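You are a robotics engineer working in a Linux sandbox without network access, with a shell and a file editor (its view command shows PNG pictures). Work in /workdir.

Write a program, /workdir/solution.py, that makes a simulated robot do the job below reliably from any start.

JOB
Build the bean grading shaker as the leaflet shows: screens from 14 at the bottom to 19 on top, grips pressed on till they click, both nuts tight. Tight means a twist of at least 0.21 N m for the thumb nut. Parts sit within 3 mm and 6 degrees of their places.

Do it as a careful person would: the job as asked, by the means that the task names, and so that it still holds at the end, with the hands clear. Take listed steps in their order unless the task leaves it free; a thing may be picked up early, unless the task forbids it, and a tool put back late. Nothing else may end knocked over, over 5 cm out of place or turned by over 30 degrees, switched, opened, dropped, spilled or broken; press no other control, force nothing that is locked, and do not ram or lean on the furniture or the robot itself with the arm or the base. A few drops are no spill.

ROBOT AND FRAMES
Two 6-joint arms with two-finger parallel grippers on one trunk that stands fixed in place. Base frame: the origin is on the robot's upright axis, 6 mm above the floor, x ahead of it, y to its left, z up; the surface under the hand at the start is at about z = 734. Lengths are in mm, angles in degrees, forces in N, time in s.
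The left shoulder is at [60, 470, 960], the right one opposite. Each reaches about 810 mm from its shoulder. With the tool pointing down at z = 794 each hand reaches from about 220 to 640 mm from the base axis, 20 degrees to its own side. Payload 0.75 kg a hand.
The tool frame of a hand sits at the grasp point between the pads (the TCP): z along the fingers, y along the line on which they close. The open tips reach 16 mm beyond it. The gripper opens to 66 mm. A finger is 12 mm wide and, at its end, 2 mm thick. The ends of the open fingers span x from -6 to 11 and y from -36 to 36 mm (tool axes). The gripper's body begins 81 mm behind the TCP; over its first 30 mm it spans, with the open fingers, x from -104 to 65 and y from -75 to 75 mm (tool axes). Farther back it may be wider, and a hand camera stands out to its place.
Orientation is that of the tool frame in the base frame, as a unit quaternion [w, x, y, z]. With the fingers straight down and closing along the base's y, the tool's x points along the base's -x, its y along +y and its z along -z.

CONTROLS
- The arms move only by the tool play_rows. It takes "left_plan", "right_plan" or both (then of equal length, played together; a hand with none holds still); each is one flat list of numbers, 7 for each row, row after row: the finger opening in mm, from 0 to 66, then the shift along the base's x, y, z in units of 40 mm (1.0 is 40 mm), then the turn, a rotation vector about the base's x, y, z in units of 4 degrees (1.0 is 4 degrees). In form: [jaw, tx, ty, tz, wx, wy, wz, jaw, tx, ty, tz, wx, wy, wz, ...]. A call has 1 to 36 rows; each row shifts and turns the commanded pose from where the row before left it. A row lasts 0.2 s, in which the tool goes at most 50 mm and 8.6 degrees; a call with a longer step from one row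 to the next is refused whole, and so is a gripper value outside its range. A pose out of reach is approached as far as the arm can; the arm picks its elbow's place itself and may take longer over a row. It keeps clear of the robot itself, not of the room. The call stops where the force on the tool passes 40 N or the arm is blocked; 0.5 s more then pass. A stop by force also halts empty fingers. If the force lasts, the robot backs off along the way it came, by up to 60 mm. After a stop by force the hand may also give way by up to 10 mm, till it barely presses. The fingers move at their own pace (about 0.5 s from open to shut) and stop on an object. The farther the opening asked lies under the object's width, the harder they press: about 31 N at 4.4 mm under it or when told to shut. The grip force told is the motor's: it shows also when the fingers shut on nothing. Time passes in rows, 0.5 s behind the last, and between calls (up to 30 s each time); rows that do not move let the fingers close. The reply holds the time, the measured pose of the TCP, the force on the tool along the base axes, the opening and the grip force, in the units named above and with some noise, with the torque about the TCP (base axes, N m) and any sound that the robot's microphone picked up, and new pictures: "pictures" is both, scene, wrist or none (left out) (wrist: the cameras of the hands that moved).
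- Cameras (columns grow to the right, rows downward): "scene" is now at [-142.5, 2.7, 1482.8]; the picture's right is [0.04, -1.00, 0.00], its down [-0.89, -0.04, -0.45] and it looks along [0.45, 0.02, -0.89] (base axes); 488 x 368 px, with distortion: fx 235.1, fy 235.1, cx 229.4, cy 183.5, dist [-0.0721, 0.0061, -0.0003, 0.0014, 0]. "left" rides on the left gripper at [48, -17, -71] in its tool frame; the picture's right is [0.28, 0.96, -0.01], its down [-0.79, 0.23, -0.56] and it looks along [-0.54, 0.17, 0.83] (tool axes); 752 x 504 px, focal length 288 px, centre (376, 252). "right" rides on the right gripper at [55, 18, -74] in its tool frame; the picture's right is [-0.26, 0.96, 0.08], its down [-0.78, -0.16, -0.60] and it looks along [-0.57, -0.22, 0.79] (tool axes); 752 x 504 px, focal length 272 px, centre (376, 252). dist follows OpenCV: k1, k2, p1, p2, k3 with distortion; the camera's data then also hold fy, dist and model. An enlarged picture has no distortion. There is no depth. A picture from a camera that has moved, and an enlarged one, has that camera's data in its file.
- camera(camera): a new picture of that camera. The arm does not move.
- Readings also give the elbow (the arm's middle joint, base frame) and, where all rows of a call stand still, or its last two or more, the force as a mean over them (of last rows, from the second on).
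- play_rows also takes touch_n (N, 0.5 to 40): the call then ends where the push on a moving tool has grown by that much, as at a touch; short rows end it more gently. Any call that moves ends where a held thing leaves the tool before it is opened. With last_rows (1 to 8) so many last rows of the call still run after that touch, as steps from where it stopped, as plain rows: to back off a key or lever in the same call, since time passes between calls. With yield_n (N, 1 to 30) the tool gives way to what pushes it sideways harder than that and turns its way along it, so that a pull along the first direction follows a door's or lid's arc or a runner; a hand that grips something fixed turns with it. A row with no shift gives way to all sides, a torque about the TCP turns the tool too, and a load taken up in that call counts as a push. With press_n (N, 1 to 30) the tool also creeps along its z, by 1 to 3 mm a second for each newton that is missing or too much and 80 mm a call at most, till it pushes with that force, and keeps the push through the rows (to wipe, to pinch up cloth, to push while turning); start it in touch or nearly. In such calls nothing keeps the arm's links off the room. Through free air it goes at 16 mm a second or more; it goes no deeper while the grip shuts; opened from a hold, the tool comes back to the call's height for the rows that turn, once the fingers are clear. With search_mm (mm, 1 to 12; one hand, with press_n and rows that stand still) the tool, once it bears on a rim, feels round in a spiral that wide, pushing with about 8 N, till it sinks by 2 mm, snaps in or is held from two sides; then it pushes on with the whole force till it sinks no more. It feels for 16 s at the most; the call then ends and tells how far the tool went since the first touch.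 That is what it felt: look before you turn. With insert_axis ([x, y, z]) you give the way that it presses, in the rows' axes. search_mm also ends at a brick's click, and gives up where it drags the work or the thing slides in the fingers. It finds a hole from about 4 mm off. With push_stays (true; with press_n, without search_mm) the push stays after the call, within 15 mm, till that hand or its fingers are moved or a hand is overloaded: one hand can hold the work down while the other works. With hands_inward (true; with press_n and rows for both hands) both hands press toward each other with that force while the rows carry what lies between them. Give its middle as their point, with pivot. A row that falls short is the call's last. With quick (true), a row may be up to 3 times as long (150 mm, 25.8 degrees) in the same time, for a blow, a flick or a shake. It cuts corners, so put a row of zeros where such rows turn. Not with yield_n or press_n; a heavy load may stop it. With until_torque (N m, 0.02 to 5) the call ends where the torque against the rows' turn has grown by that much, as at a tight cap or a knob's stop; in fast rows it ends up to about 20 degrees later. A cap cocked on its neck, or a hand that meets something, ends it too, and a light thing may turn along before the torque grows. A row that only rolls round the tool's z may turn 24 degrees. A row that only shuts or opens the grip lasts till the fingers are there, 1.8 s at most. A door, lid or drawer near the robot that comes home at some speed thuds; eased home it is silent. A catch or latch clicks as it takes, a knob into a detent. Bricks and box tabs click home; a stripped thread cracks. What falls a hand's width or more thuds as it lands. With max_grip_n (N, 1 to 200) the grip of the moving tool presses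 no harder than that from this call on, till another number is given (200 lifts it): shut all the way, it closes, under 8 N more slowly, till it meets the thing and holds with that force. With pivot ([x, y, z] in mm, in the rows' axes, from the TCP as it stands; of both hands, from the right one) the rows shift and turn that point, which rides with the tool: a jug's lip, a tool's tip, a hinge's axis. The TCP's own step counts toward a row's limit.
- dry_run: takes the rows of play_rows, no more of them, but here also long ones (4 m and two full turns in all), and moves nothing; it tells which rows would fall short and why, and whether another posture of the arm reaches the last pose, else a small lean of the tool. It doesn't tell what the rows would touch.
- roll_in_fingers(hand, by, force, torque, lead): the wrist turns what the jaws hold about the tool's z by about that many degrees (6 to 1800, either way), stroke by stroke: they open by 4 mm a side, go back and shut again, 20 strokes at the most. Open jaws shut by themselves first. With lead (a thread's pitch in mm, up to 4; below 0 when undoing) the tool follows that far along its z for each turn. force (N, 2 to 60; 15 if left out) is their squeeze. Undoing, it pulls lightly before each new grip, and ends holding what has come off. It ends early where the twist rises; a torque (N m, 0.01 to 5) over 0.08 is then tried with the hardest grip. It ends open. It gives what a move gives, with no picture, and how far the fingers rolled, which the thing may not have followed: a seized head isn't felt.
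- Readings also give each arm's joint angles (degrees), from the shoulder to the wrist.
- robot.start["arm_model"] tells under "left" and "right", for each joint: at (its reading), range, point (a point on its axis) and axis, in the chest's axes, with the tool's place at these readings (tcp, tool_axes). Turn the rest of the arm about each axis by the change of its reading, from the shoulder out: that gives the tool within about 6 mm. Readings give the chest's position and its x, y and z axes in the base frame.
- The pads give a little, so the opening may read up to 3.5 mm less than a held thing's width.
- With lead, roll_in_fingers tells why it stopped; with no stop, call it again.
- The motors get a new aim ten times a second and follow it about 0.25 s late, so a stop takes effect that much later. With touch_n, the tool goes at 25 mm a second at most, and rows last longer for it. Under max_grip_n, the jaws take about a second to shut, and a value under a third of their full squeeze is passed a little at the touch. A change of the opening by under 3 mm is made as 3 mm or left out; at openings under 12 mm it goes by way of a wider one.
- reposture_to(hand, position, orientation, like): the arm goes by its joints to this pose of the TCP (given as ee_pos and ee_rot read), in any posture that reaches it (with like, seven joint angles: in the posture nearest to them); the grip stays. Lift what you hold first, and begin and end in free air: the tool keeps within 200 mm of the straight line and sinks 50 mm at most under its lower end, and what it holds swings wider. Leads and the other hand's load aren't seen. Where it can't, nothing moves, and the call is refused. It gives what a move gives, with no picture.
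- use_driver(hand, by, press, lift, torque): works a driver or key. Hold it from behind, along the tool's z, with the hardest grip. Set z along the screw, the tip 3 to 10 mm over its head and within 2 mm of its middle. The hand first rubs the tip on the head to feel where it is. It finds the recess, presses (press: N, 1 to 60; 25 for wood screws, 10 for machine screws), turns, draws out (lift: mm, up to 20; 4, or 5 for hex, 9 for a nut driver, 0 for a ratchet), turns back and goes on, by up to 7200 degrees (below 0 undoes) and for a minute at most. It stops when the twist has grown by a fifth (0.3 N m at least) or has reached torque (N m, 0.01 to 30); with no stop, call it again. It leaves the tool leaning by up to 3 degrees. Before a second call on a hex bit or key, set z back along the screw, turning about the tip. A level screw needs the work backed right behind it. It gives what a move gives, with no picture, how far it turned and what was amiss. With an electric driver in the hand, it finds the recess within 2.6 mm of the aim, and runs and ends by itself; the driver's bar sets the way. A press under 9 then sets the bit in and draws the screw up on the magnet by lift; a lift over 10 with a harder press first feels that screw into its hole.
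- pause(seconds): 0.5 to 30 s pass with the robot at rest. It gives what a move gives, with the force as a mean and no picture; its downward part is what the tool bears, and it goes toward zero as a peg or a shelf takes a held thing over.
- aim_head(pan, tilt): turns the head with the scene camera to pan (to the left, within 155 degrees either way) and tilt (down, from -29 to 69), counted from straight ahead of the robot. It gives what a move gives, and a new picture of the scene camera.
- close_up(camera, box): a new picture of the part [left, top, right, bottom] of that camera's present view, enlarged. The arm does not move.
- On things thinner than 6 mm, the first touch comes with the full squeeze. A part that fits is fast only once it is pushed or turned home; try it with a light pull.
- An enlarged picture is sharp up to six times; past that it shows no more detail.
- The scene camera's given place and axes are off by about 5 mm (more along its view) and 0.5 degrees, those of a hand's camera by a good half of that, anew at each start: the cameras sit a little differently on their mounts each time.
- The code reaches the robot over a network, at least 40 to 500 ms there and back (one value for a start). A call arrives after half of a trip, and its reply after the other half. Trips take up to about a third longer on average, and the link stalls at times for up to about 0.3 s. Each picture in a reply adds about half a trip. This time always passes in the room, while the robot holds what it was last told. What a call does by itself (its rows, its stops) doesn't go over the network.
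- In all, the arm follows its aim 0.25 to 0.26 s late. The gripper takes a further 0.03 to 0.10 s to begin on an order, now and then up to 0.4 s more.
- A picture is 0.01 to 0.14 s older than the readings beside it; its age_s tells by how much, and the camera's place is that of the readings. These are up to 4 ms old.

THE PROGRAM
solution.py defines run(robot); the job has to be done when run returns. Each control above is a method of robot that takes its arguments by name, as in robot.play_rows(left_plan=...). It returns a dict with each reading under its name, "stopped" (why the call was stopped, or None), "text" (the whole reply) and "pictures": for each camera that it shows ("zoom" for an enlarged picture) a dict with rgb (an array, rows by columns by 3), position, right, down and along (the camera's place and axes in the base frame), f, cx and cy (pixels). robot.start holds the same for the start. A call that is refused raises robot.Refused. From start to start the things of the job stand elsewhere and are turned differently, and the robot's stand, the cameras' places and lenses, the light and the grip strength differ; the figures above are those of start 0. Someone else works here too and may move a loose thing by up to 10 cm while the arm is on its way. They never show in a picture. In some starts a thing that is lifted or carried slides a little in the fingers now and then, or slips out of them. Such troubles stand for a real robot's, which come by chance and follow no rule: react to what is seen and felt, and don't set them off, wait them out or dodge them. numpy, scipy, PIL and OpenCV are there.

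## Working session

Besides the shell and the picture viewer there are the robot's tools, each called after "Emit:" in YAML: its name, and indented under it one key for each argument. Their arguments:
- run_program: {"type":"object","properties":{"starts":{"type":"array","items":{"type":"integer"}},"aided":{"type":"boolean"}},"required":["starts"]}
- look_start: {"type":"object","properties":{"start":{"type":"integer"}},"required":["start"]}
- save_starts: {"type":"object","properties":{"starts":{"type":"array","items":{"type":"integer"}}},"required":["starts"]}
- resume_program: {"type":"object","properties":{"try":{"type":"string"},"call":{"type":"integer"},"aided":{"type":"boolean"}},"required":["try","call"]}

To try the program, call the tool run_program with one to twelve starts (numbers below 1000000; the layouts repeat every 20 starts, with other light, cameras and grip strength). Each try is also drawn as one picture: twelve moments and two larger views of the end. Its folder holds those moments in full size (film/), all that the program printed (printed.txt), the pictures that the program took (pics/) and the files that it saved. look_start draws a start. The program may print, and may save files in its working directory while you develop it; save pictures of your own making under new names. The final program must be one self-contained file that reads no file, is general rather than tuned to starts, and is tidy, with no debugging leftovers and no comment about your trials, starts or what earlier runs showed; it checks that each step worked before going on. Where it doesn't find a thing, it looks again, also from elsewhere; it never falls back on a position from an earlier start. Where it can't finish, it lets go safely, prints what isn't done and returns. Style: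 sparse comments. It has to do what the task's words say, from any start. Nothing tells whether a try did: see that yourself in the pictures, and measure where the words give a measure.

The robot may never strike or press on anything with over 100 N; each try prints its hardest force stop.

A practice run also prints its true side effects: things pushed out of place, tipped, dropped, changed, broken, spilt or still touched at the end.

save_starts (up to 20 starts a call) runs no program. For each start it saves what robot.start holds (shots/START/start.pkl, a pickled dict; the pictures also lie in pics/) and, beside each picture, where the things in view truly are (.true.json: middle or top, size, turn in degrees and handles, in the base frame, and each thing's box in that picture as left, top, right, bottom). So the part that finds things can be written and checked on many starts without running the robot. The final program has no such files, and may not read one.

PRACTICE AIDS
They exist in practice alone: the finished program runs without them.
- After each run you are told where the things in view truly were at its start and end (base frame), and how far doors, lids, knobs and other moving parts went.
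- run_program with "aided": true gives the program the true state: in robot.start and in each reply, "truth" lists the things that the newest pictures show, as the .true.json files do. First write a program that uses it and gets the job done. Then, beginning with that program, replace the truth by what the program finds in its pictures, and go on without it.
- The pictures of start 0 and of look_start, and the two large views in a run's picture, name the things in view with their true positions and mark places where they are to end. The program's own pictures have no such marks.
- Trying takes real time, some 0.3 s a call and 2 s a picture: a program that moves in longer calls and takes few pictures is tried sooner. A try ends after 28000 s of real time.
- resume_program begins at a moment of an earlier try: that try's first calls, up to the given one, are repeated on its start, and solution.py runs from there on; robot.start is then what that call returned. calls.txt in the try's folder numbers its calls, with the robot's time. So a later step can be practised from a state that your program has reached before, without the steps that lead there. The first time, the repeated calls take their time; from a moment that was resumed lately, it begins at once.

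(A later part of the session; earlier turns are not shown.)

```bash
cd /workdir && cat src/f_cell.py src/g_plan.py
```

```text
# ---------------------------------------------------------------- looking

class Cell:
    """The robot, and the table as far as it has been seen."""

    def __init__(self, robot):
        self.robot = robot
        self.arms = [Arm(robot, side) for side in SHOULDER]
        self.links = [link for arm in self.arms for link in arm.links]
        self.parts, self.scale, self.clutter = [], 1.0, np.zeros((0, 3))
        self.head = self.whole = self.base = None
        self.seats, self.rng = [], np.random.default_rng(0)

    def aim_head(self, pan, tilt):
        self.whole = self.robot.aim_head(pan=pan, tilt=tilt)['pictures']['scene']
        self.head = Frame(camera_pose(self.whole))

    def enlarge(self, point, span, arm=None):
        """An enlarged picture, `span` mm high at the point, from the head or from a hand."""
        camera, whole = (arm.camera, self.robot.start['pictures'][arm.side]) if arm else (self.head, self.whole)
        C = apply(inv(camera.T), point)
        x = C[:2] / max(C[2], 1)
        k1, k2 = whole.get('dist', (0, 0))[:2]
        size = np.array(whole['rgb'].shape[1::-1])
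        half = size / 2 * np.clip(span * whole['f'] / max(C[2], 1) / size[1], 1 / 6, .9)
        c = x * (1 + k1 * (x @ x) + k2 * (x @ x) ** 2) * whole['f'] + [whole['cx'], whole['cy']]
        c = c.clip(half, size - half)
        reply = self.robot.close_up(camera=arm.side if arm else 'scene', box=[int(v) for v in (*c - half, *c + half)])
        return View(reply['pictures']['zoom'], camera, self.links)

    def hand_view(self, arm):
        return View(self.robot.camera(camera=arm.side)['pictures'][arm.side], arm.camera, self.links)

    def overview(self):
        return stitch([self.enlarge(apply(self.head.T, [x, y, 1000]), 400) for y in (-130, 190) for x in (-470, 10, 490)])

    def rescale(self, k, views=()):
        foot = np.r_[self.head.p[:2], TABLE]
        for frame in [self.head, *self.parts, *views]:
            frame.T = shifted(frame.T, (k - 1) * (frame.p - foot))
        self.scale *= k
        for part in self.parts:
            part.resize(self.scale)

    def gauge(self, view):
        """Takes a first size of the kit from the coloured screens."""
        def score(scale):
            return sum(find(view, Part(*row, scale, np.eye(4)), []) for row in KIT[1:5])

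        self.scale = max(np.arange(.94, 1.07, .02), key=score)
        self.recognise(view, KIT[:7])
        height = self.head.p[2] - TABLE
        frees = [Free(self.head, [0, 0, 10], 0, pose(self.head.p))] + [p.sliding(10, 0) for p in self.parts]
        fit([(view, p) for p in self.parts], frees, self.parts, (4, 3, 2.5))
        self.rescale(height / (self.head.p[2] - TABLE))

    def recognise(self, view, rows=KIT, fallen=False):
        """Adds the parts of the kit that the picture shows."""
        for row in rows:
            if sum(p.name == row[1] for p in self.parts) < KIT.count(row):
                part = Part(*row, self.scale, np.eye(4))
                if find(view, part, self.parts, fallen) > part.sure:
                    self.parts.append(part)
                    self.base = part if part.kind == 'base' else self.base

    def register(self, arm, view, mm, degrees):
        """Finds where a hand camera truly was for a frozen view and learns the arm's errors from it."""
        pairs = [(view, p) for p in self.parts]
        first, best = view.T, (0.0,)
        for seed in range(3):
            view.T = first
            search(pairs, Free(view, mm, degrees, arm.tool.T @ pose([0, 0, -150])), self.parts, 5000, seed=seed)
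            covariance = fit(pairs, [Free(view, 5, 1)], self.parts)
            best = max(best, (support(pairs, self.parts)[0], view.T, covariance), key=lambda item: item[0])
            if best[0] > .7:
                break
        if best[0] < .55:
            return False
        view.T = best[1]
        arm.sightings.append((arm.q, view, best[2]))
        arm.calibrate()
        return True

    def adjust(self, overview):
        """Fits the parts and all views together, then takes the kit's size from the arms' travel."""
        views = [view for arm in self.arms for _, view, _ in arm.sightings]
        frees = [Free(self.head, [0, 0, 10], [.7, .7, 0], WORK)] + [Free(v, 5, 1) for v in views]
        fit(list(product([overview] + views, self.parts)), frees + [p.sliding(5, 5) for p in self.parts],
            self.parts, (4, 2.5, 2), 5)
        misfits = []
        for k in (.99, 1, 1.01):
            self.rescale(k, views)
            misfits.append(sum(arm.calibrate() for arm in self.arms))
            self.rescale(1 / k, views)
        a, b, _ = np.polyfit([-.01, 0, .01], misfits, 2)
        self.rescale(1 + np.clip(-b / (2 * max(a, 1)), -.04, .04), views)
        return [arm.calibrate() for arm in self.arms]

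    def measure(self, arm, part, mm, degrees, spans=(), learn=True):
        """Finds the tool, the base and a part in fresh pictures; returns how well they confirm the part."""
        hand = self.hand_view(arm)
        views = [hand] + [self.enlarge(part.middle, span, camera) for span, camera in zip(spans, (None, arm))]
        fixed = [(hand, p) for p in self.parts if p is not part]
        own = [(view, part) for view in views]
        tool = Free(arm.tool, 2, .5, arm.camera.T)
        if support(fixed, self.parts, 3)[0] < .65:
            tool = Free(arm.tool, 4, 1.5, arm.camera.T)
            search(fixed, tool, self.parts)
        fit(fixed, [tool], self.parts, (6, 3), 6)
        frees, best = [tool, Free(part, mm, degrees, pose(part.middle)), self.base.sliding(1.5, .7)], (-1,)
        first = [f.x for f in frees]
        for seed in range(3):
            for f, x in zip(frees, first):
                f.set(x)
            if seed:
                search(own, frees[1], self.parts, seed=seed)
            covariance = fit(list(product(views, self.parts)), frees, self.parts, (5 if seed else 11, 4, 2.5))
            share, count = support(own, self.parts, 1.8)
            best = max(best, (share * (count > 20), [f.x for f in frees], covariance), key=lambda item: item[0])
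            if best[0] > .75:
                break
        for f, x in zip(frees, best[1]):
            f.set(x)
        seen = arm.tool.T
        if learn and support(fixed, self.parts)[0] > .6:
            arm.sightings.append((arm.q, Frame(arm.camera.T), best[2][:6, :6]))
            camera, load = arm.camera.T, part.T
            arm.calibrate()
            seen = arm.tool.T = camera @ inv(arm.camera.local)
            part.T = load
        arm.trim = seen @ inv(arm.modelled(arm.q))
        return best[0]


# ---------------------------------------------------------------- planning

PAD, TIPS = np.array([2.5, 0, 10]), np.array([(-5, 0, 16), (11, 0, 16)])
HOVER, PLAY = 55, 19


class Seat(Frame):
    """Where a part belongs on the base, and how far it slides on before it gets there."""

    def __init__(self, base, name, x, z, depth):
        super().__init__(pose(np.array([x, 0, z]) * base.scale), base, name=name)
        self.depth, self.part = depth * base.scale, None

    def over(self, height, yaw=0.0):
        return self.T @ pose(height * Z, rz(yaw))

    def height(self, part):
        """How far the highest point of the part's foot is over the seat."""
        T = inv(self.T) @ part.T
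        return T[2, 3] + np.hypot(T[2, 0] * part.points[:, 0].max(), T[2, 1] * part.radius) * .8

    def approach(self, part):
        """Shifts from the seat that lead in: drums come from the front, between the rods."""
        if part.radius < 20:
            return [(self.depth + 32) * Z, (self.depth + 12) * Z]
        up = max(self.depth + 17, TABLE + 55 - self.p[2]) * Z
        return [up + 8 * Z - 85 * self.T[:3, 1], up - 35 * self.T[:3, 1], up]


def hold(kind, lean, offset=np.zeros(3)):
    R = ry(-rad(lean)) @ DOWN
    lowest = R[2] @ PAD - 9 if kind == 'grip' else (TIPS @ R[2]).min()
    if kind in ('screen', 'pan'):
        offset = offset + 6 * R[0, 2] * X + np.interp(abs(lean), [0, 24, 40, 56], [1, 4.5, 7.5, 10.5]) * Z
    return pose(offset - R @ PAD * [1, 1, 0] + (HOLDS[kind][1] - lowest) * Z, R)


def holds(part):
    """Tool poses in the part's frame, before any turn about its axis, each with its cost."""
    offsets = {'bar': np.outer([0, 20, -20, 38, -38], X)}.get(part.kind, [0 * X])
    if part.kind in ('screen', 'pan'):
        offsets = [side * (RIM - WALL / 2) * part.scale * Y for side in (1, -1)]
    tilt = deg(np.arccos(part.T[2, 2].clip(-1, 1)))
    found = [((.6 * lean ** 2 + .4 * (abs(lean) - tilt) ** 2) / 2000 + abs(offset[0]) / 40, hold(part.kind, lean, offset))
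             for lean in [*range(-136, 137, 8), -44, 44, 52, 60] for offset in offsets if abs(abs(lean) - tilt) < 66]
    return sorted(found, key=lambda item: item[0])


def turns(part):
    return rad([0, 180] if part.kind == 'bar' else np.arange(0, 360, 10))


def awkward(q):
    if q is None:
        return np.inf
    room = np.minimum((q - Q_MIN) / rad([20, 20, 48, 55, 25, 25]), (Q_MAX - q) / rad([20, 18, 20, 55, 25, 25]))
    return (1 - room).clip(0) ** 2 @ [3, 3, 8, 3, 3, 2]


def body_room(arm, q):
    """How far the hand stays from the robot's deck and from the feet of its arms."""
    x, y, z = apply(forward(arm.side, q), arm.corners).T
    r = np.hypot(x - 60, np.abs(y) - 470)
    return np.min(np.maximum([x - 175, r - 130, r - 100], [z - 865, z - 900, z - 1100]))


def clearance(arm, q, jaw, points, load=None, floor=TABLE):
    """The least room round the hand, and round the fingers and their load, up to 40 mm."""
    T = arm.place(q)
    solids = [(T, s, 0) for s in arm.tool.shapes] + [(forearm_pose(T, q), s, 0) for s in arm.forearm.shapes]
    solids += [(shifted(T, sign * jaw / 2 * T[:3, 1]), f.shapes[0], 1) for f, sign in zip(arm.fingers, (-1, 1))]
    solids += [(T @ load[0], load[1], 1)] if load else []
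    middles = np.array([apply(A, s.middle) for A, s, _ in solids])
    near = cdist(middles, points) < [[s.reach + 40] for _, s, _ in solids]
    room = [min(40, 3 * body_room(arm, q) - 5), 40]
    for (A, s, fine), close in zip(solids, near):
        if close.any():
            room[fine] = min(room[fine], s.distance((points[close] - A[:3, 3]) @ A[:3, :3]).min())
        if floor > TABLE or not fine:
            room[fine] = min(room[fine], (s.corners @ A[2, :3]).min() + A[2, 3] - floor)
    return room


def cheapest(arm, options, jaw, points, load=None, limit=np.inf):
    """Of several lists of tool poses, the cost and the number of the one that is easiest to go through."""
    best = (limit, None)
    first = [awkward(arm.solve(poses[-1])) for poses in options]
    for i in np.argsort(first):
        if first[i] >= best[0]:
            break
        strain = crowding = 0
        for T in reversed(options[i]):
            q = arm.solve(T)
            strain = max(strain, awkward(q))
            if strain + crowding >= best[0]:
                break
            body, fine = clearance(arm, q, jaw, points, load)
            room = min(body, 2.2 * fine)
            crowding = max(crowding, (max(0, 26 - room) / 9) ** 2 if room > 4 else np.inf)
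        if strain + crowding < best[0]:
            best = (strain + crowding, i)
    return best


class Planner(Cell):
    def obstacles(self, arm, *ignored):
        clouds = [apply(p.T, p.points) for p in self.parts if p not in ignored and p is not arm.held]
        return np.vstack(clouds + [self.clutter])

    def way_out(self, part):
        """Shifts that lead to a part where it lies, on the table or on the base."""
        for seat in self.seats:
            if seat.name == part.name and norm((part.p - seat.p)[:2]) < 25 and part.p[2] > seat.p[2] - 6:
                return [d + 20 * Z for d in seat.approach(part)]
        return [HOVER * Z]

    def picking(self, arm, part, G, limit=np.inf):
        """The cost of the best way to take hold like G, and G turned accordingly."""
        turned = [pose(R=rz(a)) @ G for a in turns(part)]
        if abs(part.T[2, 2]) < .7:
            level = np.arctan2(part.T[2, 1], part.T[2, 0]) + np.arctan2(G[0, 1], G[1, 1])
            turned = [pose(R=rz(level + a)) @ G for a in (0, np.pi)]
        options = [[shifted(part.T @ H, d) for d in [*self.way_out(part), 0]] for H in turned]
        cost, i = cheapest(arm, options, part.width + PLAY, self.obstacles(arm, part), None, limit)
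        return (np.inf, None) if i is None else (cost, turned[i])

    def placing(self, arm, part, G, seat, limit=np.inf):
        """The cost of the best way to the seat for a part held like G, and the part's yaw there."""
        beneath = [s.part for s in self.seats if s.part and abs(s.local[0, 3]) < 1]
        points = self.obstacles(arm, part, *beneath)
        points = points[(points[:, 2] > seat.p[2] + 12) | (self.base.footing(points) > 25)]
        bores = apply(seat.T, [-ROD_X * X * self.scale, ROD_X * X * self.scale] if part.kind == 'bar' else [0 * X])
        load = None if part.radius < 20 else (inv(G), part.hull)
        if part.kind != 'bar':
            points = points[cdist(points[:, :2], bores[:, :2]).min(1) > 8]
        options = [[shifted(seat.over(0, yaw) @ G, d) for d in [*seat.approach(part), 0]] for yaw in turns(part)]
        cost, i = cheapest(arm, options, part.width + 12, points, load, limit)
        return (np.inf, None) if i is None else (cost, turns(part)[i])

    def plan(self, part, seat):
        """The cost, the arm and the hold that bring a part to its seat best."""
        best = (np.inf, None, None)
        for (cost, G), arm in product(holds(part), self.arms):
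            pick, H = self.picking(arm, part, G, (best[0] - cost) / .6)
            if H is not None:
                cost += .6 * pick
                cost += self.placing(arm, part, G, seat, best[0] - cost)[0]
                best = min(best, (cost, arm, H), key=lambda item: item[0])
        return best

    def free_places(self, part, count):
        """Some poses in which the part could be laid on bare table."""
        spots = self.rng.permutation(table_spots(14))
        rests = [part.resting(84 * (part.kind == 'grip'), yaw) for yaw in self.rng.uniform(0, 360, 40)]
        poses = [shifted(rests[i % 40], spot) for i, spot in enumerate(spots)]
        free = np.ones(len(spots), bool)
        for x in np.array([-1, 0, 1]) * (part.points[:, 0].max() - part.radius):
            P = spots + x * np.array(poses)[:, :3, 0]
            gaps = [p.footing(P) - 6 for p in self.parts if p is not part] + [KDTree(self.uneven).query(P)[0]]
            free &= np.min(gaps, 0) > max(part.radius, 25) + 14
        return [poses[i] for i in np.flatnonzero(free)[:count]]

    def relay(self, part, seat, limit):
        """The arm, the hold and the free place by way of which a part gets to its seat at less than the given cost."""
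        def few(costs):
            ranked = sorted(costs, key=lambda item: item[0])
            return [item for arm in self.arms for item in [c for c in ranked if c[1] is arm and c[0] < limit][:5]]

        def easiest(ways, limit):
            best = (np.inf, None, None)
            for cost, arm, G in ways:
                cost += .6 * self.picking(arm, part, G, (min(limit, best[0]) - cost) / .6)[0]
                best = min(best, (cost, arm, G), key=lambda item: item[0])
            return best

        start, best = part.T, None
        firsts = [(arm, self.picking(arm, part, G)) for (_, G), arm in product(holds(part), self.arms)]
        firsts = few([(.6 * cost + 1.5 * (1 + (start @ G)[2, 2]), arm, G) for arm, (cost, G) in firsts if G is not None])
        places = self.free_places(part, 220 if part.kind in ('grip', 'bar') else 35)
        part.T = part.resting(84 * (part.kind == 'grip'), 0)
        lasts = few([(cost + self.placing(arm, part, G, seat)[0], arm, G)
                     for (cost, G), arm in product(holds(part), self.arms)])
        for part.T in places:
            cost = easiest(lasts, limit)[0] + gap(start, part.T)[0] / 400
            first, arm, G = easiest(firsts, limit - cost)
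            if cost + first < limit:
                limit, best = cost + first, (arm, G, part.T)
        part.T = start
        return best

    def route(self, arm, goal):
        """Joint waypoints that lead round everything on the table."""
        points, load = self.obstacles(arm), arm.held and (arm.held.local, arm.held.hull)
        lever = np.array([520, 480, 380, 170, 220, 130])

        def room(q):
            return min(clearance(arm, q, max(arm.jaw, arm.width), points, load, TABLE + 25))

        ends = [(q, room(q) - 3) for q in (arm.q, goal)]

        def clear(q):
            return room(q) >= min(22, *[least + .12 * norm((q - end) * lever) for end, least in ends])

        def passable(a, b):
            steps = np.linspace(a, b, int(norm((b - a) * lever) / 22) + 3)[1:-1]
            return all(clear(q) for q in self.rng.permutation(steps))

        if passable(arm.q, goal):
            return [goal]
        for count in (120, 400):
            samples = arm.q + self.rng.uniform(-.3, 1.3, (count, 1)).clip(0, 1) * (goal - arm.q)
            samples += self.rng.normal(size=(count, 6)) * self.rng.uniform(.3, 1.2, (count, 1)) * rad(22)
            nodes = np.array([arm.q, goal] + [q for q in samples if allowed(q, 6) and room(q) > 24
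                                              and min(chain(arm.side, q)[1][0], arm.place(q)[0, 3]) > 190])
            length, tested = cdist(nodes * lever, nodes * lever) + 60, set()
            for _ in range(700):
                total, before = dijkstra(length, indices=1, return_predecessors=True)
                if total[0] > 1e5:
                    break
                path = [0]
                while path[-1] != 1:
                    path.append(before[path[-1]])
                for i, j in zip(path, path[1:]):
                    if (i, j) not in tested and not passable(nodes[i], nodes[j]):
                        length[i, j] = length[j, i] = 1e6
                        break
                    tested.add((i, j))
                else:
                    return list(nodes[path[1:]])
        raise Trouble(f'the {arm.side} arm finds no free way')

    def travel(self, arm, T):
        arm.trim = np.eye(4)
        goal = arm.solve(T, 0)
        if goal is None:
            raise Trouble('a pose is out of reach')
        arm.follow(self.route(arm, goal), 22 if arm.held else 32)


def seats_on(base):
    """The places of all parts, in the order of the leaflet."""
    rows = [('grip', x, BOARD + 1.2, PIN_TOP - BOARD - 1.2) for x in (-PIN_X, PIN_X)]
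    for level, name in enumerate([row[1] for row in KIT[:7]] + ['lid']):
        rows.append((name, 0, 18 + level * (DRUM - SPIGOT), SPIGOT))
    knob = rows[-1][2] + 30.2
    rows.append(('clamp bar', 0, knob, ROD_TOP - knob))
    rows += [('buffer', x, knob + 13, ROD_TOP - knob - 13) for x in (-ROD_X, ROD_X)]
    rows += [('thumb nut', x, ROD_TOP - 3, 3) for x in (-ROD_X, ROD_X)]
    return [Seat(base, *row) for row in rows]
```

```bash
cd /workdir && cat src/h_job.py exp/dev.py exp/trace.py exp/e8.py exp/sum.sh mk.sh
```

```text
# ---------------------------------------------------------------- the job

LOOKOUTS = [((340, 230, 1085), 50, 25, -45), ((400, 330, 890), 40, 5, 70), ((520, 300, 900), 70, 30, 40),
            ((300, 250, 880), 60, -5, -30), ((380, 260, 860), 45, 42, 0), ((420, 250, 1060), 40, 35, 130)]


class Job(Planner):
    def park(self, arm):
        T = pose([330, 470 * arm.sign, 1080], rz(rad(-65 * arm.sign)) @ DOWN)
        if not self.parts:
            arm.follow([arm.q - rad([0, 13, 0, 0, 0, 0]), arm.solve(T) - rad([0, 4, 0, 0, 0, 0]), arm.solve(T)])
        elif gap(T, arm.tool.T)[0] > 45:
            self.travel(arm, T)

    def survey(self):
        for arm in self.arms:
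            self.park(arm)
        self.aim_head(0, 50)
        view = self.overview()
        self.gauge(view)
        self.recognise(view, KIT + KIT)
        if self.base is None:
            raise Trouble('the base was not found')
        self.clutter, self.uneven = clutter(view, self.parts)
        for arm in self.arms:
            self.register(arm, self.hand_view(arm).freeze(), 9, 3)
            for (x, y, z), yaw, lean, roll in LOOKOUTS:
                R = rz(rad(-yaw * arm.sign)) @ ry(-rad(lean)) @ rz(rad(-roll * arm.sign)) @ DOWN
                T = pose([x, self.base.p[1] + y * arm.sign, z], R)
                if cheapest(arm, [[T]], 66, self.obstacles(arm))[0] < 3:
                    self.travel(arm, T)
                    self.register(arm, self.hand_view(arm).freeze(), *((5, 1.5) if arm.sightings else (9, 3)))
            self.park(arm)
        self.adjust(view)
        self.clutter, self.uneven = clutter(view, self.parts)
        self.seats = seats_on(self.base)

    def pick(self, arm, part, G):
        for other in self.arms:
            if other is not arm:
                self.park(other)
        way = self.way_out(part)
        arm.jaw = part.width + PLAY
        self.travel(arm, shifted(part.T @ G, way[0]))
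        lean = 4 * (part.kind == 'bar')
        if self.measure(arm, part, [4, 4, lean], [lean, lean, 8]) < .55:
            raise Trouble(f'the {part.name} is not where it was')
        T = part.T @ G
        arm.settle(shifted(T, 25 * Z), 2)
        arm.settle(T, 1.2, 3)
        arm.grip(0)
        if abs(arm.width - part.width + 1) > 4:
            raise Trouble(f'the {part.name} is not between the fingers')
        part.attach(arm.tool)
        arm.held = part
        for shift in reversed(way):
            arm.follow(arm.line(shifted(T, shift)), 15)
        self.check_hold(arm)

    def check_hold(self, arm, spans=(), learn=True):
        if self.measure(arm, arm.held, 3, [5, 5, 3], spans, learn) < .5:
            raise Trouble(f'the {arm.held.name} is not in the hand')

    def let_go(self, arm, way):
        part, arm.held = arm.held, None
        part.attach(None)
        arm.grip(part.width + 14)
        T = arm.tool.T
        for shift in reversed(way):
            arm.follow(arm.line(shifted(T, shift)), 15)

    def lay_down(self, arm, part, T):
        G, rest = inv(part.local), part.T
        part.T = T
        H = self.picking(arm, part, G)[1]
        part.T = rest
        self.travel(arm, shifted(T @ H, HOVER * Z))
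        self.check_hold(arm)
        T = T @ H @ inv(G)
        arm.settle(shifted(T, 8 * Z) @ inv(part.local), 2)
        arm.follow(arm.line(shifted(T, -1.5 * Z) @ inv(part.local)), 6, False)
        self.let_go(arm, [HOVER * Z])
        part.T = T
        if self.measure(arm, part, [6, 6, 0], [0, 0, 12]) < .55:
            raise Trouble(f'the {part.name} is not where it was laid')

    def lower(self, arm, T, start, end):
        """Goes down from `start` to `end` mm over T; returns whether the tool kept up."""
        for height in [*np.arange(start, end, -9), end]:
            arm.follow(arm.line(shifted(T, height * Z)), 5, False)
            if arm.tool.p[2] - T[2, 3] > height + 3.5:
                return False
        return True

    def insert(self, arm, part, seat):
        cost, yaw = self.placing(arm, part, inv(part.local), seat)
        if yaw is None:
            raise Trouble(f'the {part.name} cannot be brought to its place as it is held')

        def goal(shift):
            return shifted(seat.over(0, yaw), shift) @ inv(part.local)

        way = seat.approach(part)
        spans = (2 * part.radius + 110,) + (70,) * (part.kind in ('nut', 'buffer'))
        self.travel(arm, goal(way[0]))
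        self.check_hold(arm)
        arm.follow([q for shift in way[-1:] for q in arm.line(goal(shift))], 15)
        for _ in range(5):
            arm.settle(goal((seat.depth + 6) * Z), 1.5)
            self.check_hold(arm, spans)
            arm.settle(goal((seat.depth + 2) * Z), .5, 8)
            self.lower(arm, goal(0), seat.depth - 5, -3)
            self.check_hold(arm, spans, False)
            if seat.height(part) < (seat.depth - 5 if part.kind == 'grip' else 2):
                return
        raise Trouble(f'the {part.name} does not go on')

    def press(self, arm, part, seat):
        T = shifted(arm.tool.T, -seat.height(part) * Z)
        for push in range(5, 31, 5):
            if 'snap' in arm.heard or 'click' in arm.heard:
                break
            arm.follow(arm.line(T), 5, False, push)
        arm.follow(arm.line(shifted(T, Z)), 5, False)

    def bring(self, seat):
        loose = [p for p in self.parts if p.name == seat.name and p.parent is None]
        part = min(loose, key=lambda p: p.p[1] * np.sign(seat.local[0, 3]))
        cost, arm, G = self.plan(part, seat)
        relay = self.relay(part, seat, min(cost, 30) - 2.5) if cost > 5 else None
        if relay:
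            self.pick(relay[0], part, relay[1])
            self.lay_down(relay[0], part, relay[2])
            cost, arm, G = self.plan(part, seat)
        if arm is None:
            raise Trouble(f'the {part.name} cannot be reached')
        self.pick(arm, part, G)
        arm.heard = ''
        self.insert(arm, part, seat)
        if part.kind == 'grip':
            self.press(arm, part, seat)
        self.let_go(arm, [d + 12 * Z for d in seat.approach(part)])
        if self.measure(arm, part, 3, [4, 4, 2], (2 * part.radius + 110,)) < .5 or seat.height(part) > 2.5:
            raise Trouble(f'the {part.name} does not sit right')
        part.attach(self.base)
        seat.part = part

    def review(self):
        """Looks at the whole table again and finds what has moved."""
        for arm in self.arms:
            self.park(arm)
        view = self.overview()
        grey = table_grey(view)
        for part in [p for p in self.parts if not p.rides_on(self.base)]:
            share, count = support([(view, part)], self.parts, 1.8)
            if count > 15 and min(share, likeness(view, grey, part, self.parts) + .2) < .6:
                self.parts.remove(part)
        self.recognise(view, KIT, True)

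    def recover(self):
        for arm in self.arms:
            if arm.held:
                self.let_go(arm, [30 * Z])
        self.review()

    def mount(self, seat):
        for _ in range(5):
            try:
                return self.bring(seat)
            except Trouble as trouble:
                print('TROUBLE', trouble)
                self.recover()
        raise Trouble(f'the {seat.name} could not be mounted')


import pickle,time,traceback,copy,os
np.set_printoptions(precision=2,suppress=True,linewidth=190)
def draw(view,bodies,others,k=2,spacing=4):
    im=cv2.resize(view.rgb[...,::-1],None,fx=k,fy=k,interpolation=cv2.INTER_CUBIC)
    for b in bodies:
        P,uv,n=outline(view,b,others,spacing)
        for u in uv: cv2.circle(im,tuple(int(v) for v in ((u+.5)*k-.5)*16),12,(255,0,255),-1,cv2.LINE_AA,4)
    return im
def extra(r):
    return [l for l in r['text'].split('\n') if not l.startswith(('left_','right_','chest','head pan','time','left joints','right joints'))]
def f1(v,n=1): return '['+' '.join(f'{x:.{n}f}' for x in np.ravel(v))+']'

class Spy:
    def __init__(s,r,n=0): s.r=r; s.n=n; s.start=r.start; s.Refused=r.Refused; s.t=0; s.pics=0
    def __getattr__(s,k):
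        if k.startswith('__'): raise AttributeError(k)
        def f(**kw):
            out=getattr(s.r,k)(**kw); s.n+=1; s.t=out.get('time',s.t); s.pics+=len(out.get('pictures',()))
            e=[l for l in extra(out) if not l.startswith(('Picture','picture','done','Done','ok'))] if k not in('camera','close_up') else []
            if e: print(f'   #{s.n} {k}',e,*([[out.get(a+b) for b in ('_gripper_width','_finger_force','_ee_pos')] for a in SHOULDER if a+'_plan' in kw] if out['stopped'] else []))
            return out
        return f
    def __reduce__(s): return (type(None),())
J=[None]; T00=time.time(); VIEWS=[]
def wrap_(cls,name,after=None,before=None):
    old=getattr(cls,name)
    def new(self,*a,**k):
        if before: before(self,*a,**k)
        out=old(self,*a,**k)
        if after: after(self,out,*a,**k)
        return out
    setattr(cls,name,new)
def stamp(): return f'#{J[0].robot.n} t{J[0].robot.t:.0f} w{time.time()-T00:.0f}'
def rel(A,B):
    return f1(B[:3,3]-A[:3,3])+f1(deg(rotvec(B[:3,:3]@A[:3,:3].T)))
wrap_(Cell,'hand_view',lambda c,v,*a,**k:VIEWS.append(v)); wrap_(Cell,'enlarge',lambda c,v,*a,**k:VIEWS.append(v))
PRE={}
def m0(c,arm,part,*a,**k): VIEWS.clear(); PRE.update(tool=arm.tool.T,part=part.local,base=c.base.T,world=[(p.kind,p.name,p.colour,p.T) for p in c.parts])
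def m1(c,out,arm,part,*a,**k):
    P0=PRE['part'] if part.parent is None else part.parent.T@PRE['part']
    seats=[s for s in c.seats if s.name==part.name and norm((s.p-part.p)[:2])<30]
    print(stamp(),f'  see {out:.2f} tool',rel(PRE['tool'],arm.tool.T),'part',rel(P0,part.T),'base',f1((c.base.p-PRE['base'][:3,3])[:2]),*(['SEAT',f1(part.p-seats[0].p),f1(deg(part.T[:2,2]))] if seats else []),flush=True)
    ims=[cv2.resize(draw(v,c.parts,c.parts,1,6),(int(v.size[0]*504/v.size[1]),504)) for v in VIEWS]
    cv2.imwrite(f'o{c.robot.n:04d}.jpg',np.hstack(ims),[1,92])
    pickle.dump(dict(scale=c.scale,pre=PRE,parts=[(p.kind,p.name,p.colour,p.T) for p in c.parts],i=c.parts.index(part),links=[(l.T,l.shapes) for l in c.links],side=arm.side,q=arm.q,
        views=[(cv2.imencode('.png',v.rgb)[1],v.f,v.centre,v.T) for v in VIEWS]) if 0 else dict(scale=c.scale,pre=PRE,parts=[(p.kind,p.name,p.colour,p.T) for p in c.parts],i=c.parts.index(part),links=[(l.T,[s.corners for s in l.shapes]) for l in c.links],side=arm.side,q=arm.q,
        views=[(cv2.imencode('.png',v.rgb)[1],v.f,v.centre,v.T) for v in VIEWS]),open(f'o{c.robot.n:04d}.pkl','wb'))
wrap_(Cell,'measure',m1,m0)
def f_after(a,out,path,pace=25,free=True,push=0,**k):
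    if not free: print(stamp(),'  push',push,'miss',rel(a.place(path[-1]),a.tool.T),'F',f1(a.force,0),'M',f1(a.moment,2),f't6 {a.moment@a.tool.T[:3,2]:.2f}','w',a.width,flush=True)
MOVES=[]
def f_before(a,path,pace=25,free=True,*x,**k): PRE['f']=(a.q,a.bias)
def f_log(a,out,path,pace=25,free=True,*x,**k):
    f_after(a,out,path,pace,free,*x,**k)
    with open('moves.txt','a') as f: print(a.robot.n,a.sign,int(free),a.held.kind if a.held else '-',*np.r_[deg(np.r_[PRE['f'][0],path[-2] if len(path)>1 else PRE['f'][0],path[-1],inverse(a.side,a.aim,None),a.q,PRE['f'][1]]),a.force,a.moment,apply(a.held.local,Z*a.held.height/2) if a.held else 0*Z].round(3),file=f)
wrap_(Arm,'follow',f_log,f_before)
def s0(a,*x,**k): PRE['n']=a.robot.n
def s1(a,out,T,within=1,*x,**k):
    if within<1.3: print(stamp(),'  settle',a.robot.n-PRE['n'],rel(T,a.tool.T),'q',f1(deg(a.q),0),'b',f1(deg(a.bias)))
wrap_(Arm,'settle',s1,s0)
wrap_(Arm,'grip',lambda a,o,w,**k: w==0 and print(stamp(),'  shut',a.width,a.reply[a.side+'_finger_force']))
wrap_(Job,'pick',None,lambda c,a,p,G,*x:print(stamp(),'PICK',p.name,f1(p.p),a.side,f'lean {deg(np.arccos(-G[2,2]))*np.sign(-G[2,0]):.0f}',flush=True))
def save(c,seat):
    print(stamp(),'==== STEP',c.seats.index(seat),seat.name,'pics',c.robot.pics,'base',f1(c.base.p),flush=True)
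    pickle.dump(dict(n=c.robot.n,scale=c.scale,parts=[(p.kind,p.name,p.colour,p.T,p.parent is not None) for p in c.parts],seats=[c.parts.index(s.part) if s.part else -1 for s in c.seats],head=c.head.T,whole=dict(c.whole),clutter=(c.clutter,c.uneven),
        arms=[dict(aim=a.aim,error=a.error,jaw=a.jaw,bias=a.bias,mount=a.mount,reply={k:v for k,v in a.reply.items() if k!='pictures'},sightings=[(q,v.T,C) for q,v,C in a.sightings]) for a in c.arms],start=dict(c.robot.start)),open(f'step{c.seats.index(seat)}.pkl','wb'))
wrap_(Job,'mount',None,save)
def restore(robot,path):
    d=pickle.load(open(path,'rb'))
    class Fake:
        start=d['start']; Refused=KeyError
        def reposture_to(s,**k): return s.start
    c=Job(Fake()); c.robot=Spy(robot,d['n']); c.robot.start=d['start']; c.scale=d['scale']; c.head=Frame(d['head']); c.whole=d['whole']; c.clutter,c.uneven=d['clutter']
    c.parts=[Part(k,n,col,c.scale,T) for k,n,col,T,_ in d['parts']]; c.base=[p for p in c.parts if p.kind=='base'][0]; c.seats=seats_on(c.base)
    for s,i in zip(c.seats,d['seats']):
        if i>=0: s.part=c.parts[i]; s.part.attach(c.base)
    for a,e in zip(c.arms,d['arms']):
        a.robot=c.robot; a.aim,a.error,a.jaw,a.bias=e['aim'],e['error'],e['jaw'],e['bias']; a.sightings=[(q,Frame(T),C) for q,T,C in e['sightings']]; a.calibrate(); a.read(e['reply'])
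    J[0]=c
    return c
def fresh(robot):
    c=J[0]=Job(Spy(robot)); c.survey()
    print(stamp(),'survey',len(c.parts),f'scale {c.scale:.4f}',[len(a.sightings) for a in c.arms])
    for a in c.arms: print(f1(deg(a.error[:12])),f1(a.error[12:15]),f1(a.error[18:21]))
    return c
def run(robot):
    c=fresh(robot)
    for seat in c.seats[:13]: c.mount(seat)
    save(c,c.seats[13])
for d in "$@"; do echo "== $d"; grep -E "STEP|TROUBLE|PICK|play_rows|Error|Trouble|settle .*" $d/printed.txt | grep -v "settle" | sed -E 's/ w[0-9]+ / /; s/; the commanded pose is now the measured one//; s/ pics.*//; s/==== //' | cut -c1-200 | awk '/STEP/{printf "\n"} {printf "%s ; ", $0}'; echo; done
cat src/*.py exp/dev.py exp/trace.py exp/$1.py > solution.py && python3 -m py_compile solution.py
```

```bash
cd /workdir; ls runs; cat exp/e7.py
```

```text
002_start0
003_start0
004_start0
004_start1
005_start0
005_start1
005_start13
006_start20
007_start10
007_start11
007_start2
007_start3
007_start4
007_start5
007_start6
007_start7
007_start8
007_start9
008_start12
008_start13
008_start14
008_start15
008_start16
008_start17
008_start18
008_start19
008_start20
008_start21
009_start20
010_start20
011_start20
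012_start20
012_start21
013_start20
014_start20
015_start20
016_start21
017_start21
017_start7
018_start7
019_start13
019_start20
019_start21
019_start7
def setup(robot,s,side='right'):
    c=Cell(robot); a=c.arms[side=='right']; g=a.sign; c.scale=s
    c.parts=parts=truth_parts(robot.start['truth'],s); c.base=base=[p for p in parts if p.kind=='base'][0]
    for b in c.arms:
        b.follow(b.line(pose([330,b.aim[1,3]+b.sign*40,1090],DOWN))+[b.solve(pose([330,470*b.sign,1080],rz(rad(-65*b.sign))@DOWN))])
    c.aim_head(0,50)
    vs=[c.enlarge([450,-250,760],450),c.enlarge(base.middle,300)]
    pairs=[(v,b) for v in vs for b in parts]; f=Free(c.head,6,.5); search(pairs,f,parts); fit(pairs,[f],parts); print('head',support(pairs,parts))
    sight(a,parts,6,3); by=base.p[1]
    for i,(P,yaw,lean,roll) in enumerate([((340,by+230*g,1085),50,25,-45),((400,by+330*g,890),40,5,70),((520,by+300*g,900),70,30,40),((300,by+250*g,880),60,-5,-30)]):
        a.follow([a.solve(pose(P,rz(rad(-g*yaw))@ry(-rad(lean))@rz(rad(-g*roll))@DOWN))]); sight(a,parts,4,1.5)
    return c,a
N=[0]
def observe(c,a,focus,frees,tag):
    vs=[c.hand_view(a),c.enlarge(focus,70,a),c.enlarge(focus,130)]
    pairs=[(v,b) for v in vs for b in c.parts]; ft=Free(a.tool,1.2,.3)
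    C=fit(pairs,[ft]+frees,c.solids(),(10,5,2.5))
    print(tag,'obs',[np.r_[f.x[:3],deg(f.x[3:])] for f in [ft]+frees],[np.round(support([(v,f.frame) for v in vs],c.solids()),2) for f in frees])
    a.trim=a.tool.T@inv(a.modelled(a.q)); N[0]+=1
    ims=[draw(v,c.parts,c.solids(),1,6) for v in vs]; ims[2]=cv2.resize(ims[2],(660,504)); ims[1]=cv2.resize(ims[1],(752,504))
    cv2.imwrite(f'o{N[0]:02d}_{tag}.png',np.hstack(ims))
def st(a,tag,T=None):
    print(tag,'t',a.reply['time'],'miss',(a.tool.p-T[:3,3]) if T is not None else a.tool.p,deg(rotvec(a.tool.T[:3,:3]@T[:3,:3].T)) if T is not None else '','F',a.force,'M',a.moment,'w',a.width,a.reply[a.side+'_finger_force'],extra(a.reply))
def run(robot):
    s=1.032; c,a=setup(robot,s); base=c.base
    nut=min([p for p in c.parts if p.kind=='nut'],key=lambda p:p.p[1])
    G=pose(nut.p+Z*18.5,rz(rad(20))@DOWN)
    a.grip(45); a.follow([a.solve(shifted(G,Z*80))]); print(a.settle(shifted(G,Z*22),1.5))
    observe(c,a,nut.middle,[Free(nut,[3,3,0],0)],'prepick'); G=pose(nut.p+Z*18.5,G[:3,:3])
    print(a.settle(G,1)); st(a,'at',G); a.grip(0); st(a,'shut',G); nut.attach(a.tool); a.held=nut
    a.follow(a.line(shifted(G,Z*80))); st(a,'lift')
    tip=apply(base.T,[ROD_X*s,0,ROD_TOP*s]); R=rz(rad(35))@DOWN
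    a.follow([a.solve(pose(tip+[0,-150,70],R)),a.solve(pose(tip+Z*50,R))]); print(a.settle(pose(tip+Z*26,R),1.5))
    observe(c,a,nut.middle,[Free(nut,3,[4,4,0]),Free(base,[1,1,0],[0,0,.5])],'hover')
    def goal(h):
        tip=apply(base.T,[ROD_X*s,0,ROD_TOP*s+h]); n=nut.T; Rn=rot(np.cross(n[:3,2],Z))@n[:3,:3]
        return pose(tip,Rn)@inv(nut.local)
    T=goal(3); print(a.settle(T,.5,10)); st(a,'hover',T)
    observe(c,a,nut.middle,[Free(nut,1,[1,1,0]),Free(base,[1,1,0],[0,0,.5])],'hover2')
    T0=goal(0)
    for h in (-4,-9,-16,-23,-28,-32,-35):
        a.follow(a.line(shifted(T0,Z*h)),10,False); st(a,f'down{h}',T0)
        if a.tool.p[2]-T0[2,3]>h+4.5: break
    observe(c,a,nut.middle,[Free(nut,3,[4,4,0]),Free(base,[1,1,0],[1,1,.5])],'down')
    def around(az,lean,roll=0):
        R=rz(rad(az))@ry(-rad(lean))@DOWN; ax=apply(base.T,[ROD_X*s,0,0]); return pose([ax[0],ax[1],nut.middle[2]+1]-R[:,2]*9,R)
    for i in range(14):
        lean,az0,az1=(0,95,-25) if i<4 else (35,85,-15)
        if i:
            a.follow([a.solve(around(az,lean)) for az in np.linspace(az1,az0,8)]); n=a.settle(around(az0,lean),.8); a.grip(0); nut.attach(a.tool)
        else: az0=35
        T0=a.tool.T; ax=apply(base.T,[ROD_X*s,0,0]); n0=nut.p
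        path=[a.solve(pose(ax-Z*(1.5+t/360*2),rz(-rad(t)))@pose(-ax)@T0,-3) for t in np.arange(5,az0-az1+1,5)]
        for k in range(0,len(path),5):
            a.follow(path[k:k+5],30,False); print('   ',nut.p-n0,'F',a.force,'M',a.moment,a.width,extra(a.reply))
        a.grip(38); nut.attach(None)
        observe(c,a,nut.middle,[Free(nut,2,[2,2,0]),Free(base,[1,1,0],[0,0,.5])],'roll'); print('nut in base',apply(inv(base.T),nut.p)/s,'tilt',deg(np.arccos(nut.T[2,2])),'base',base.p)
```

```bash
cd /workdir && sh exp/sum.sh runs/019_start*; ls runs/019_start21 | grep -v '^o0' 
```

```text
== runs/019_start13

#37 t100 STEP 0 grip ; #37 t100 PICK grip [236.8 240.5 750.5] left lean 52 ;    #61 play_rows ['heard: snap'] ; 
#67 t142 STEP 1 grip ; #67 t142 PICK grip [454.1 -250.3 750.5] right lean 64 ;    #98 play_rows ['heard: snap'] ; 
#104 t195 STEP 2 catch pan ; #104 t195 PICK catch pan [318.6 135.0 738.0] right lean 48 ; 
#147 t256 STEP 3 screen 14 ; #147 t256 PICK screen 14 [504.9 134.1 738.0] left lean 56 ; 
#180 t317 STEP 4 screen 15 ; #180 t317 PICK screen 15 [536.1 -393.7 738.0] right lean 0 ; 
#208 t364 STEP 5 screen 16 ; #208 t364 PICK screen 16 [641.7 138.9 738.0] left lean 56 ; 
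#239 t417 STEP 6 screen 17 ; #239 t417 PICK screen 17 [618.8 -125.1 738.0] right lean 40 ; 
#283 t482 STEP 7 screen 18 ; #283 t482 PICK screen 18 [404.4 279.6 738.0] left lean 56 ; 
#348 t567 STEP 8 screen 19 ; #348 t567 PICK screen 19 [578.8 -248.9 738.0] right lean -24 ; 
#376 t624 STEP 9 lid ; #376 t624 PICK lid [385.5 -310.5 738.0] right lean -24 ; 
#405 t672 STEP 10 clamp bar ; #405 t672 PICK clamp bar [316.3 -95.1 743.4] right lean -32 ; 
#453 t736 STEP 11 buffer ; #453 t736 PICK buffer [554.6 346.7 738.0] left lean 44 ; 
#499 t801 STEP 12 buffer ; #499 t801 PICK buffer [692.5 -309.3 738.0] right lean -32 ; 
#583 t911 STEP 13 thumb nut ; 
== runs/019_start20

#37 t102 STEP 0 grip ; #37 t102 PICK grip [414.8 236.3 750.7] left lean -48 ;    #71 play_rows ['heard: snap'] ; 
#77 t165 STEP 1 grip ; #77 t165 PICK grip [393.0 -522.3 750.7] right lean -112 ; #93 t210 PICK grip [488.2 -435.4 750.7] right lean -40 ;    #133 play_rows ['heard: snap'] ; 
#139 t275 STEP 2 catch pan ; #139 t275 PICK catch pan [293.3 -324.6 738.0] right lean -40 ; 
#164 t318 STEP 3 screen 14 ; #164 t318 PICK screen 14 [617.6 96.3 738.0] left lean 44 ; 
#214 t396 STEP 4 screen 15 ; #214 t396 PICK screen 15 [391.2 -408.3 738.0] right lean -40 ;    #222 play_rows ['stopped in row 6 (right hand): the held thing left the tool'] [0.0, 26.1, [347.9, -399.3, 829.2]] ; TROUBLE stopped in row 6 (right hand): the held thing left the tool ; #231 t423 PICK screen 15 [376.4 -413.7 738.0] right lean -40 ; 
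#261 t470 STEP 5 screen 16 ; #261 t470 PICK screen 16 [595.1 -77.1 738.0] right lean 44 ; 
#295 t530 STEP 6 screen 17 ; #295 t530 PICK screen 17 [573.0 -222.6 738.0] right lean 40 ; 
#324 t584 STEP 7 screen 18 ; #324 t584 PICK screen 18 [485.5 216.8 738.0] left lean 52 ; 
#364 t644 STEP 8 screen 19 ; #364 t644 PICK screen 19 [541.1 -346.1 738.0] right lean 0 ;    #371 play_rows ['stopped in row 5 (right hand): the held thing left the tool'] [0.0, 23.9, [494.6, -349.0, 818.1]] ; TROUBLE stopped in row 5 (right hand): the held thing left the tool ; #380 t674 PICK screen 19 [538.4 -347.7 738.0] right lean 0 ; TROUBLE the screen 19 does not sit right ; #442 t758 PICK screen 19 [451.0 -115.7 929.4] right lean 8 ; TROUBLE the screen 19 does not go on ; #560 t903 PICK screen 19 [646.8 -144.9 738.0] right lean -32 ; TROUBLE the screen 19 is not where it was ; #569 t920 PICK screen 19 [676.8 -151.5 738.0] right lean -44 ; TROUBLE the screen 19 is not where it was ;     raise Trouble(f'the {seat.name} could not be mounted') ; <run_path>.Trouble: the screen 19 could not be mounted ; 
== runs/019_start21

#35 t102 STEP 0 grip ; #35 t102 PICK grip [297.9 361.4 750.0] left lean 52 ;    #56 play_rows ['heard: snap'] ; 
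#62 t147 STEP 1 grip ; #62 t147 PICK grip [349.2 -356.5 750.0] right lean -96 ; #77 t180 PICK grip [401.0 -366.5 750.0] right lean 44 ;    #107 play_rows ['heard: snap'] ; 
#113 t239 STEP 2 catch pan ; #113 t239 PICK catch pan [367.4 -207.7 738.0] right lean 0 ; 
#154 t304 STEP 3 screen 14 ; #154 t304 PICK screen 14 [553.5 181.6 738.0] left lean 44 ; 
#187 t366 STEP 4 screen 15 ; #187 t366 PICK screen 15 [532.2 -375.8 738.0] right lean -40 ; 
#221 t423 STEP 5 screen 16 ; #221 t423 PICK screen 16 [604.1 78.4 738.0] left lean -40 ; 
#257 t497 STEP 6 screen 17 ; #257 t497 PICK screen 17 [584.9 -83.2 738.0] right lean 32 ; 
#286 t555 STEP 7 screen 18 ; #286 t555 PICK screen 18 [431.6 287.4 738.0] left lean -40 ; 
#319 t618 STEP 8 screen 19 ; #319 t618 PICK screen 19 [516.3 -247.5 738.0] right lean 16 ; 
#352 t678 STEP 9 lid ; #352 t678 PICK lid [315.3 225.6 738.0] left lean -44 ; 
#379 t733 STEP 10 clamp bar ; #379 t733 PICK clamp bar [334.0 -56.7 743.0] right lean 40 ; 
#413 t792 STEP 11 buffer ; #413 t792 PICK buffer [564.6 364.8 738.0] left lean 32 ; 
#462 t870 STEP 12 buffer ; #462 t870 PICK buffer [651.6 -196.7 738.0] right lean -32 ; 
#553 t1008 STEP 13 thumb nut ; 
== runs/019_start7

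#35 t92 STEP 0 grip ; #35 t92 PICK grip [418.9 337.5 750.7] left lean 64 ;    #62 play_rows ['heard: snap'] ; 
#68 t135 STEP 1 grip ; #68 t135 PICK grip [332.6 -299.2 750.7] right lean -96 ; #83 t164 PICK grip [359.2 -295.9 750.7] right lean 48 ;    #108 play_rows ['heard: snap'] ; 
#114 t207 STEP 2 catch pan ; #114 t207 PICK catch pan [296.1 -179.1 738.0] right lean 48 ; 
#145 t250 STEP 3 screen 14 ; #145 t250 PICK screen 14 [509.0 221.4 738.0] left lean 0 ; 
#177 t296 STEP 4 screen 15 ; #177 t296 PICK screen 15 [461.4 -292.0 738.0] right lean -44 ; 
#209 t342 STEP 5 screen 16 ; #209 t342 PICK screen 16 [702.4 170.9 738.0] left lean -44 ; TROUBLE the screen 16 does not sit right ; #250 t399 PICK screen 16 [430.6 34.1 843.1] left lean -44 ; 
#279 t436 STEP 6 screen 17 ; #279 t436 PICK screen 17 [564.7 11.0 738.0] left lean -40 ; 
#310 t491 STEP 7 screen 18 ; #310 t491 PICK screen 18 [548.3 334.1 738.0] left lean 24 ; 
#339 t538 STEP 8 screen 19 ; #339 t538 PICK screen 19 [561.0 -201.1 738.0] right lean -44 ; 
#375 t596 STEP 9 lid ; #375 t596 PICK lid [367.5 261.8 738.0] left lean -24 ; 
#405 t643 STEP 10 clamp bar ; #405 t643 PICK clamp bar [318.3 56.8 745.2] left lean -40 ; 
#437 t691 STEP 11 buffer ; #437 t691 PICK buffer [632.2 383.5 738.0] left lean 24 ; TROUBLE the buffer is not between the fingers ; #452 t709 PICK buffer [607.4 513.1 748.6] left lean -88 ;    #453 play_rows ['heard: thud, thud, thud, thud'] ; TROUBLE the buffer does not go on ;    #529 play_rows ['heard: thud'] ; #537 t801 PICK buffer [536.5 538.4 748.6] left lean -64 ; TROUBLE the buffer does not go on ;    #613 play_rows ['heard: thud'] ; #621 t896 PICK buffer [530.8 203.7 748.6] left lean -88 ; TROUBLE the buffer does not go on ;    #694 play_rows ['heard: thud'] ; TROUBLE the buffer cannot be reached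 ;     raise Trouble(f'the {seat.name} could not be mounted') ; <run_path>.Trouble: the buffer could not be mounted ; 
calls.txt
film
film.png
moves.txt
pics
printed.txt
solution.py
step0.pkl
step1.pkl
step10.pkl
step11.pkl
step12.pkl
step13.pkl
step2.pkl
step3.pkl
step4.pkl
step5.pkl
step6.pkl
step7.pkl
step8.pkl
step9.pkl
```

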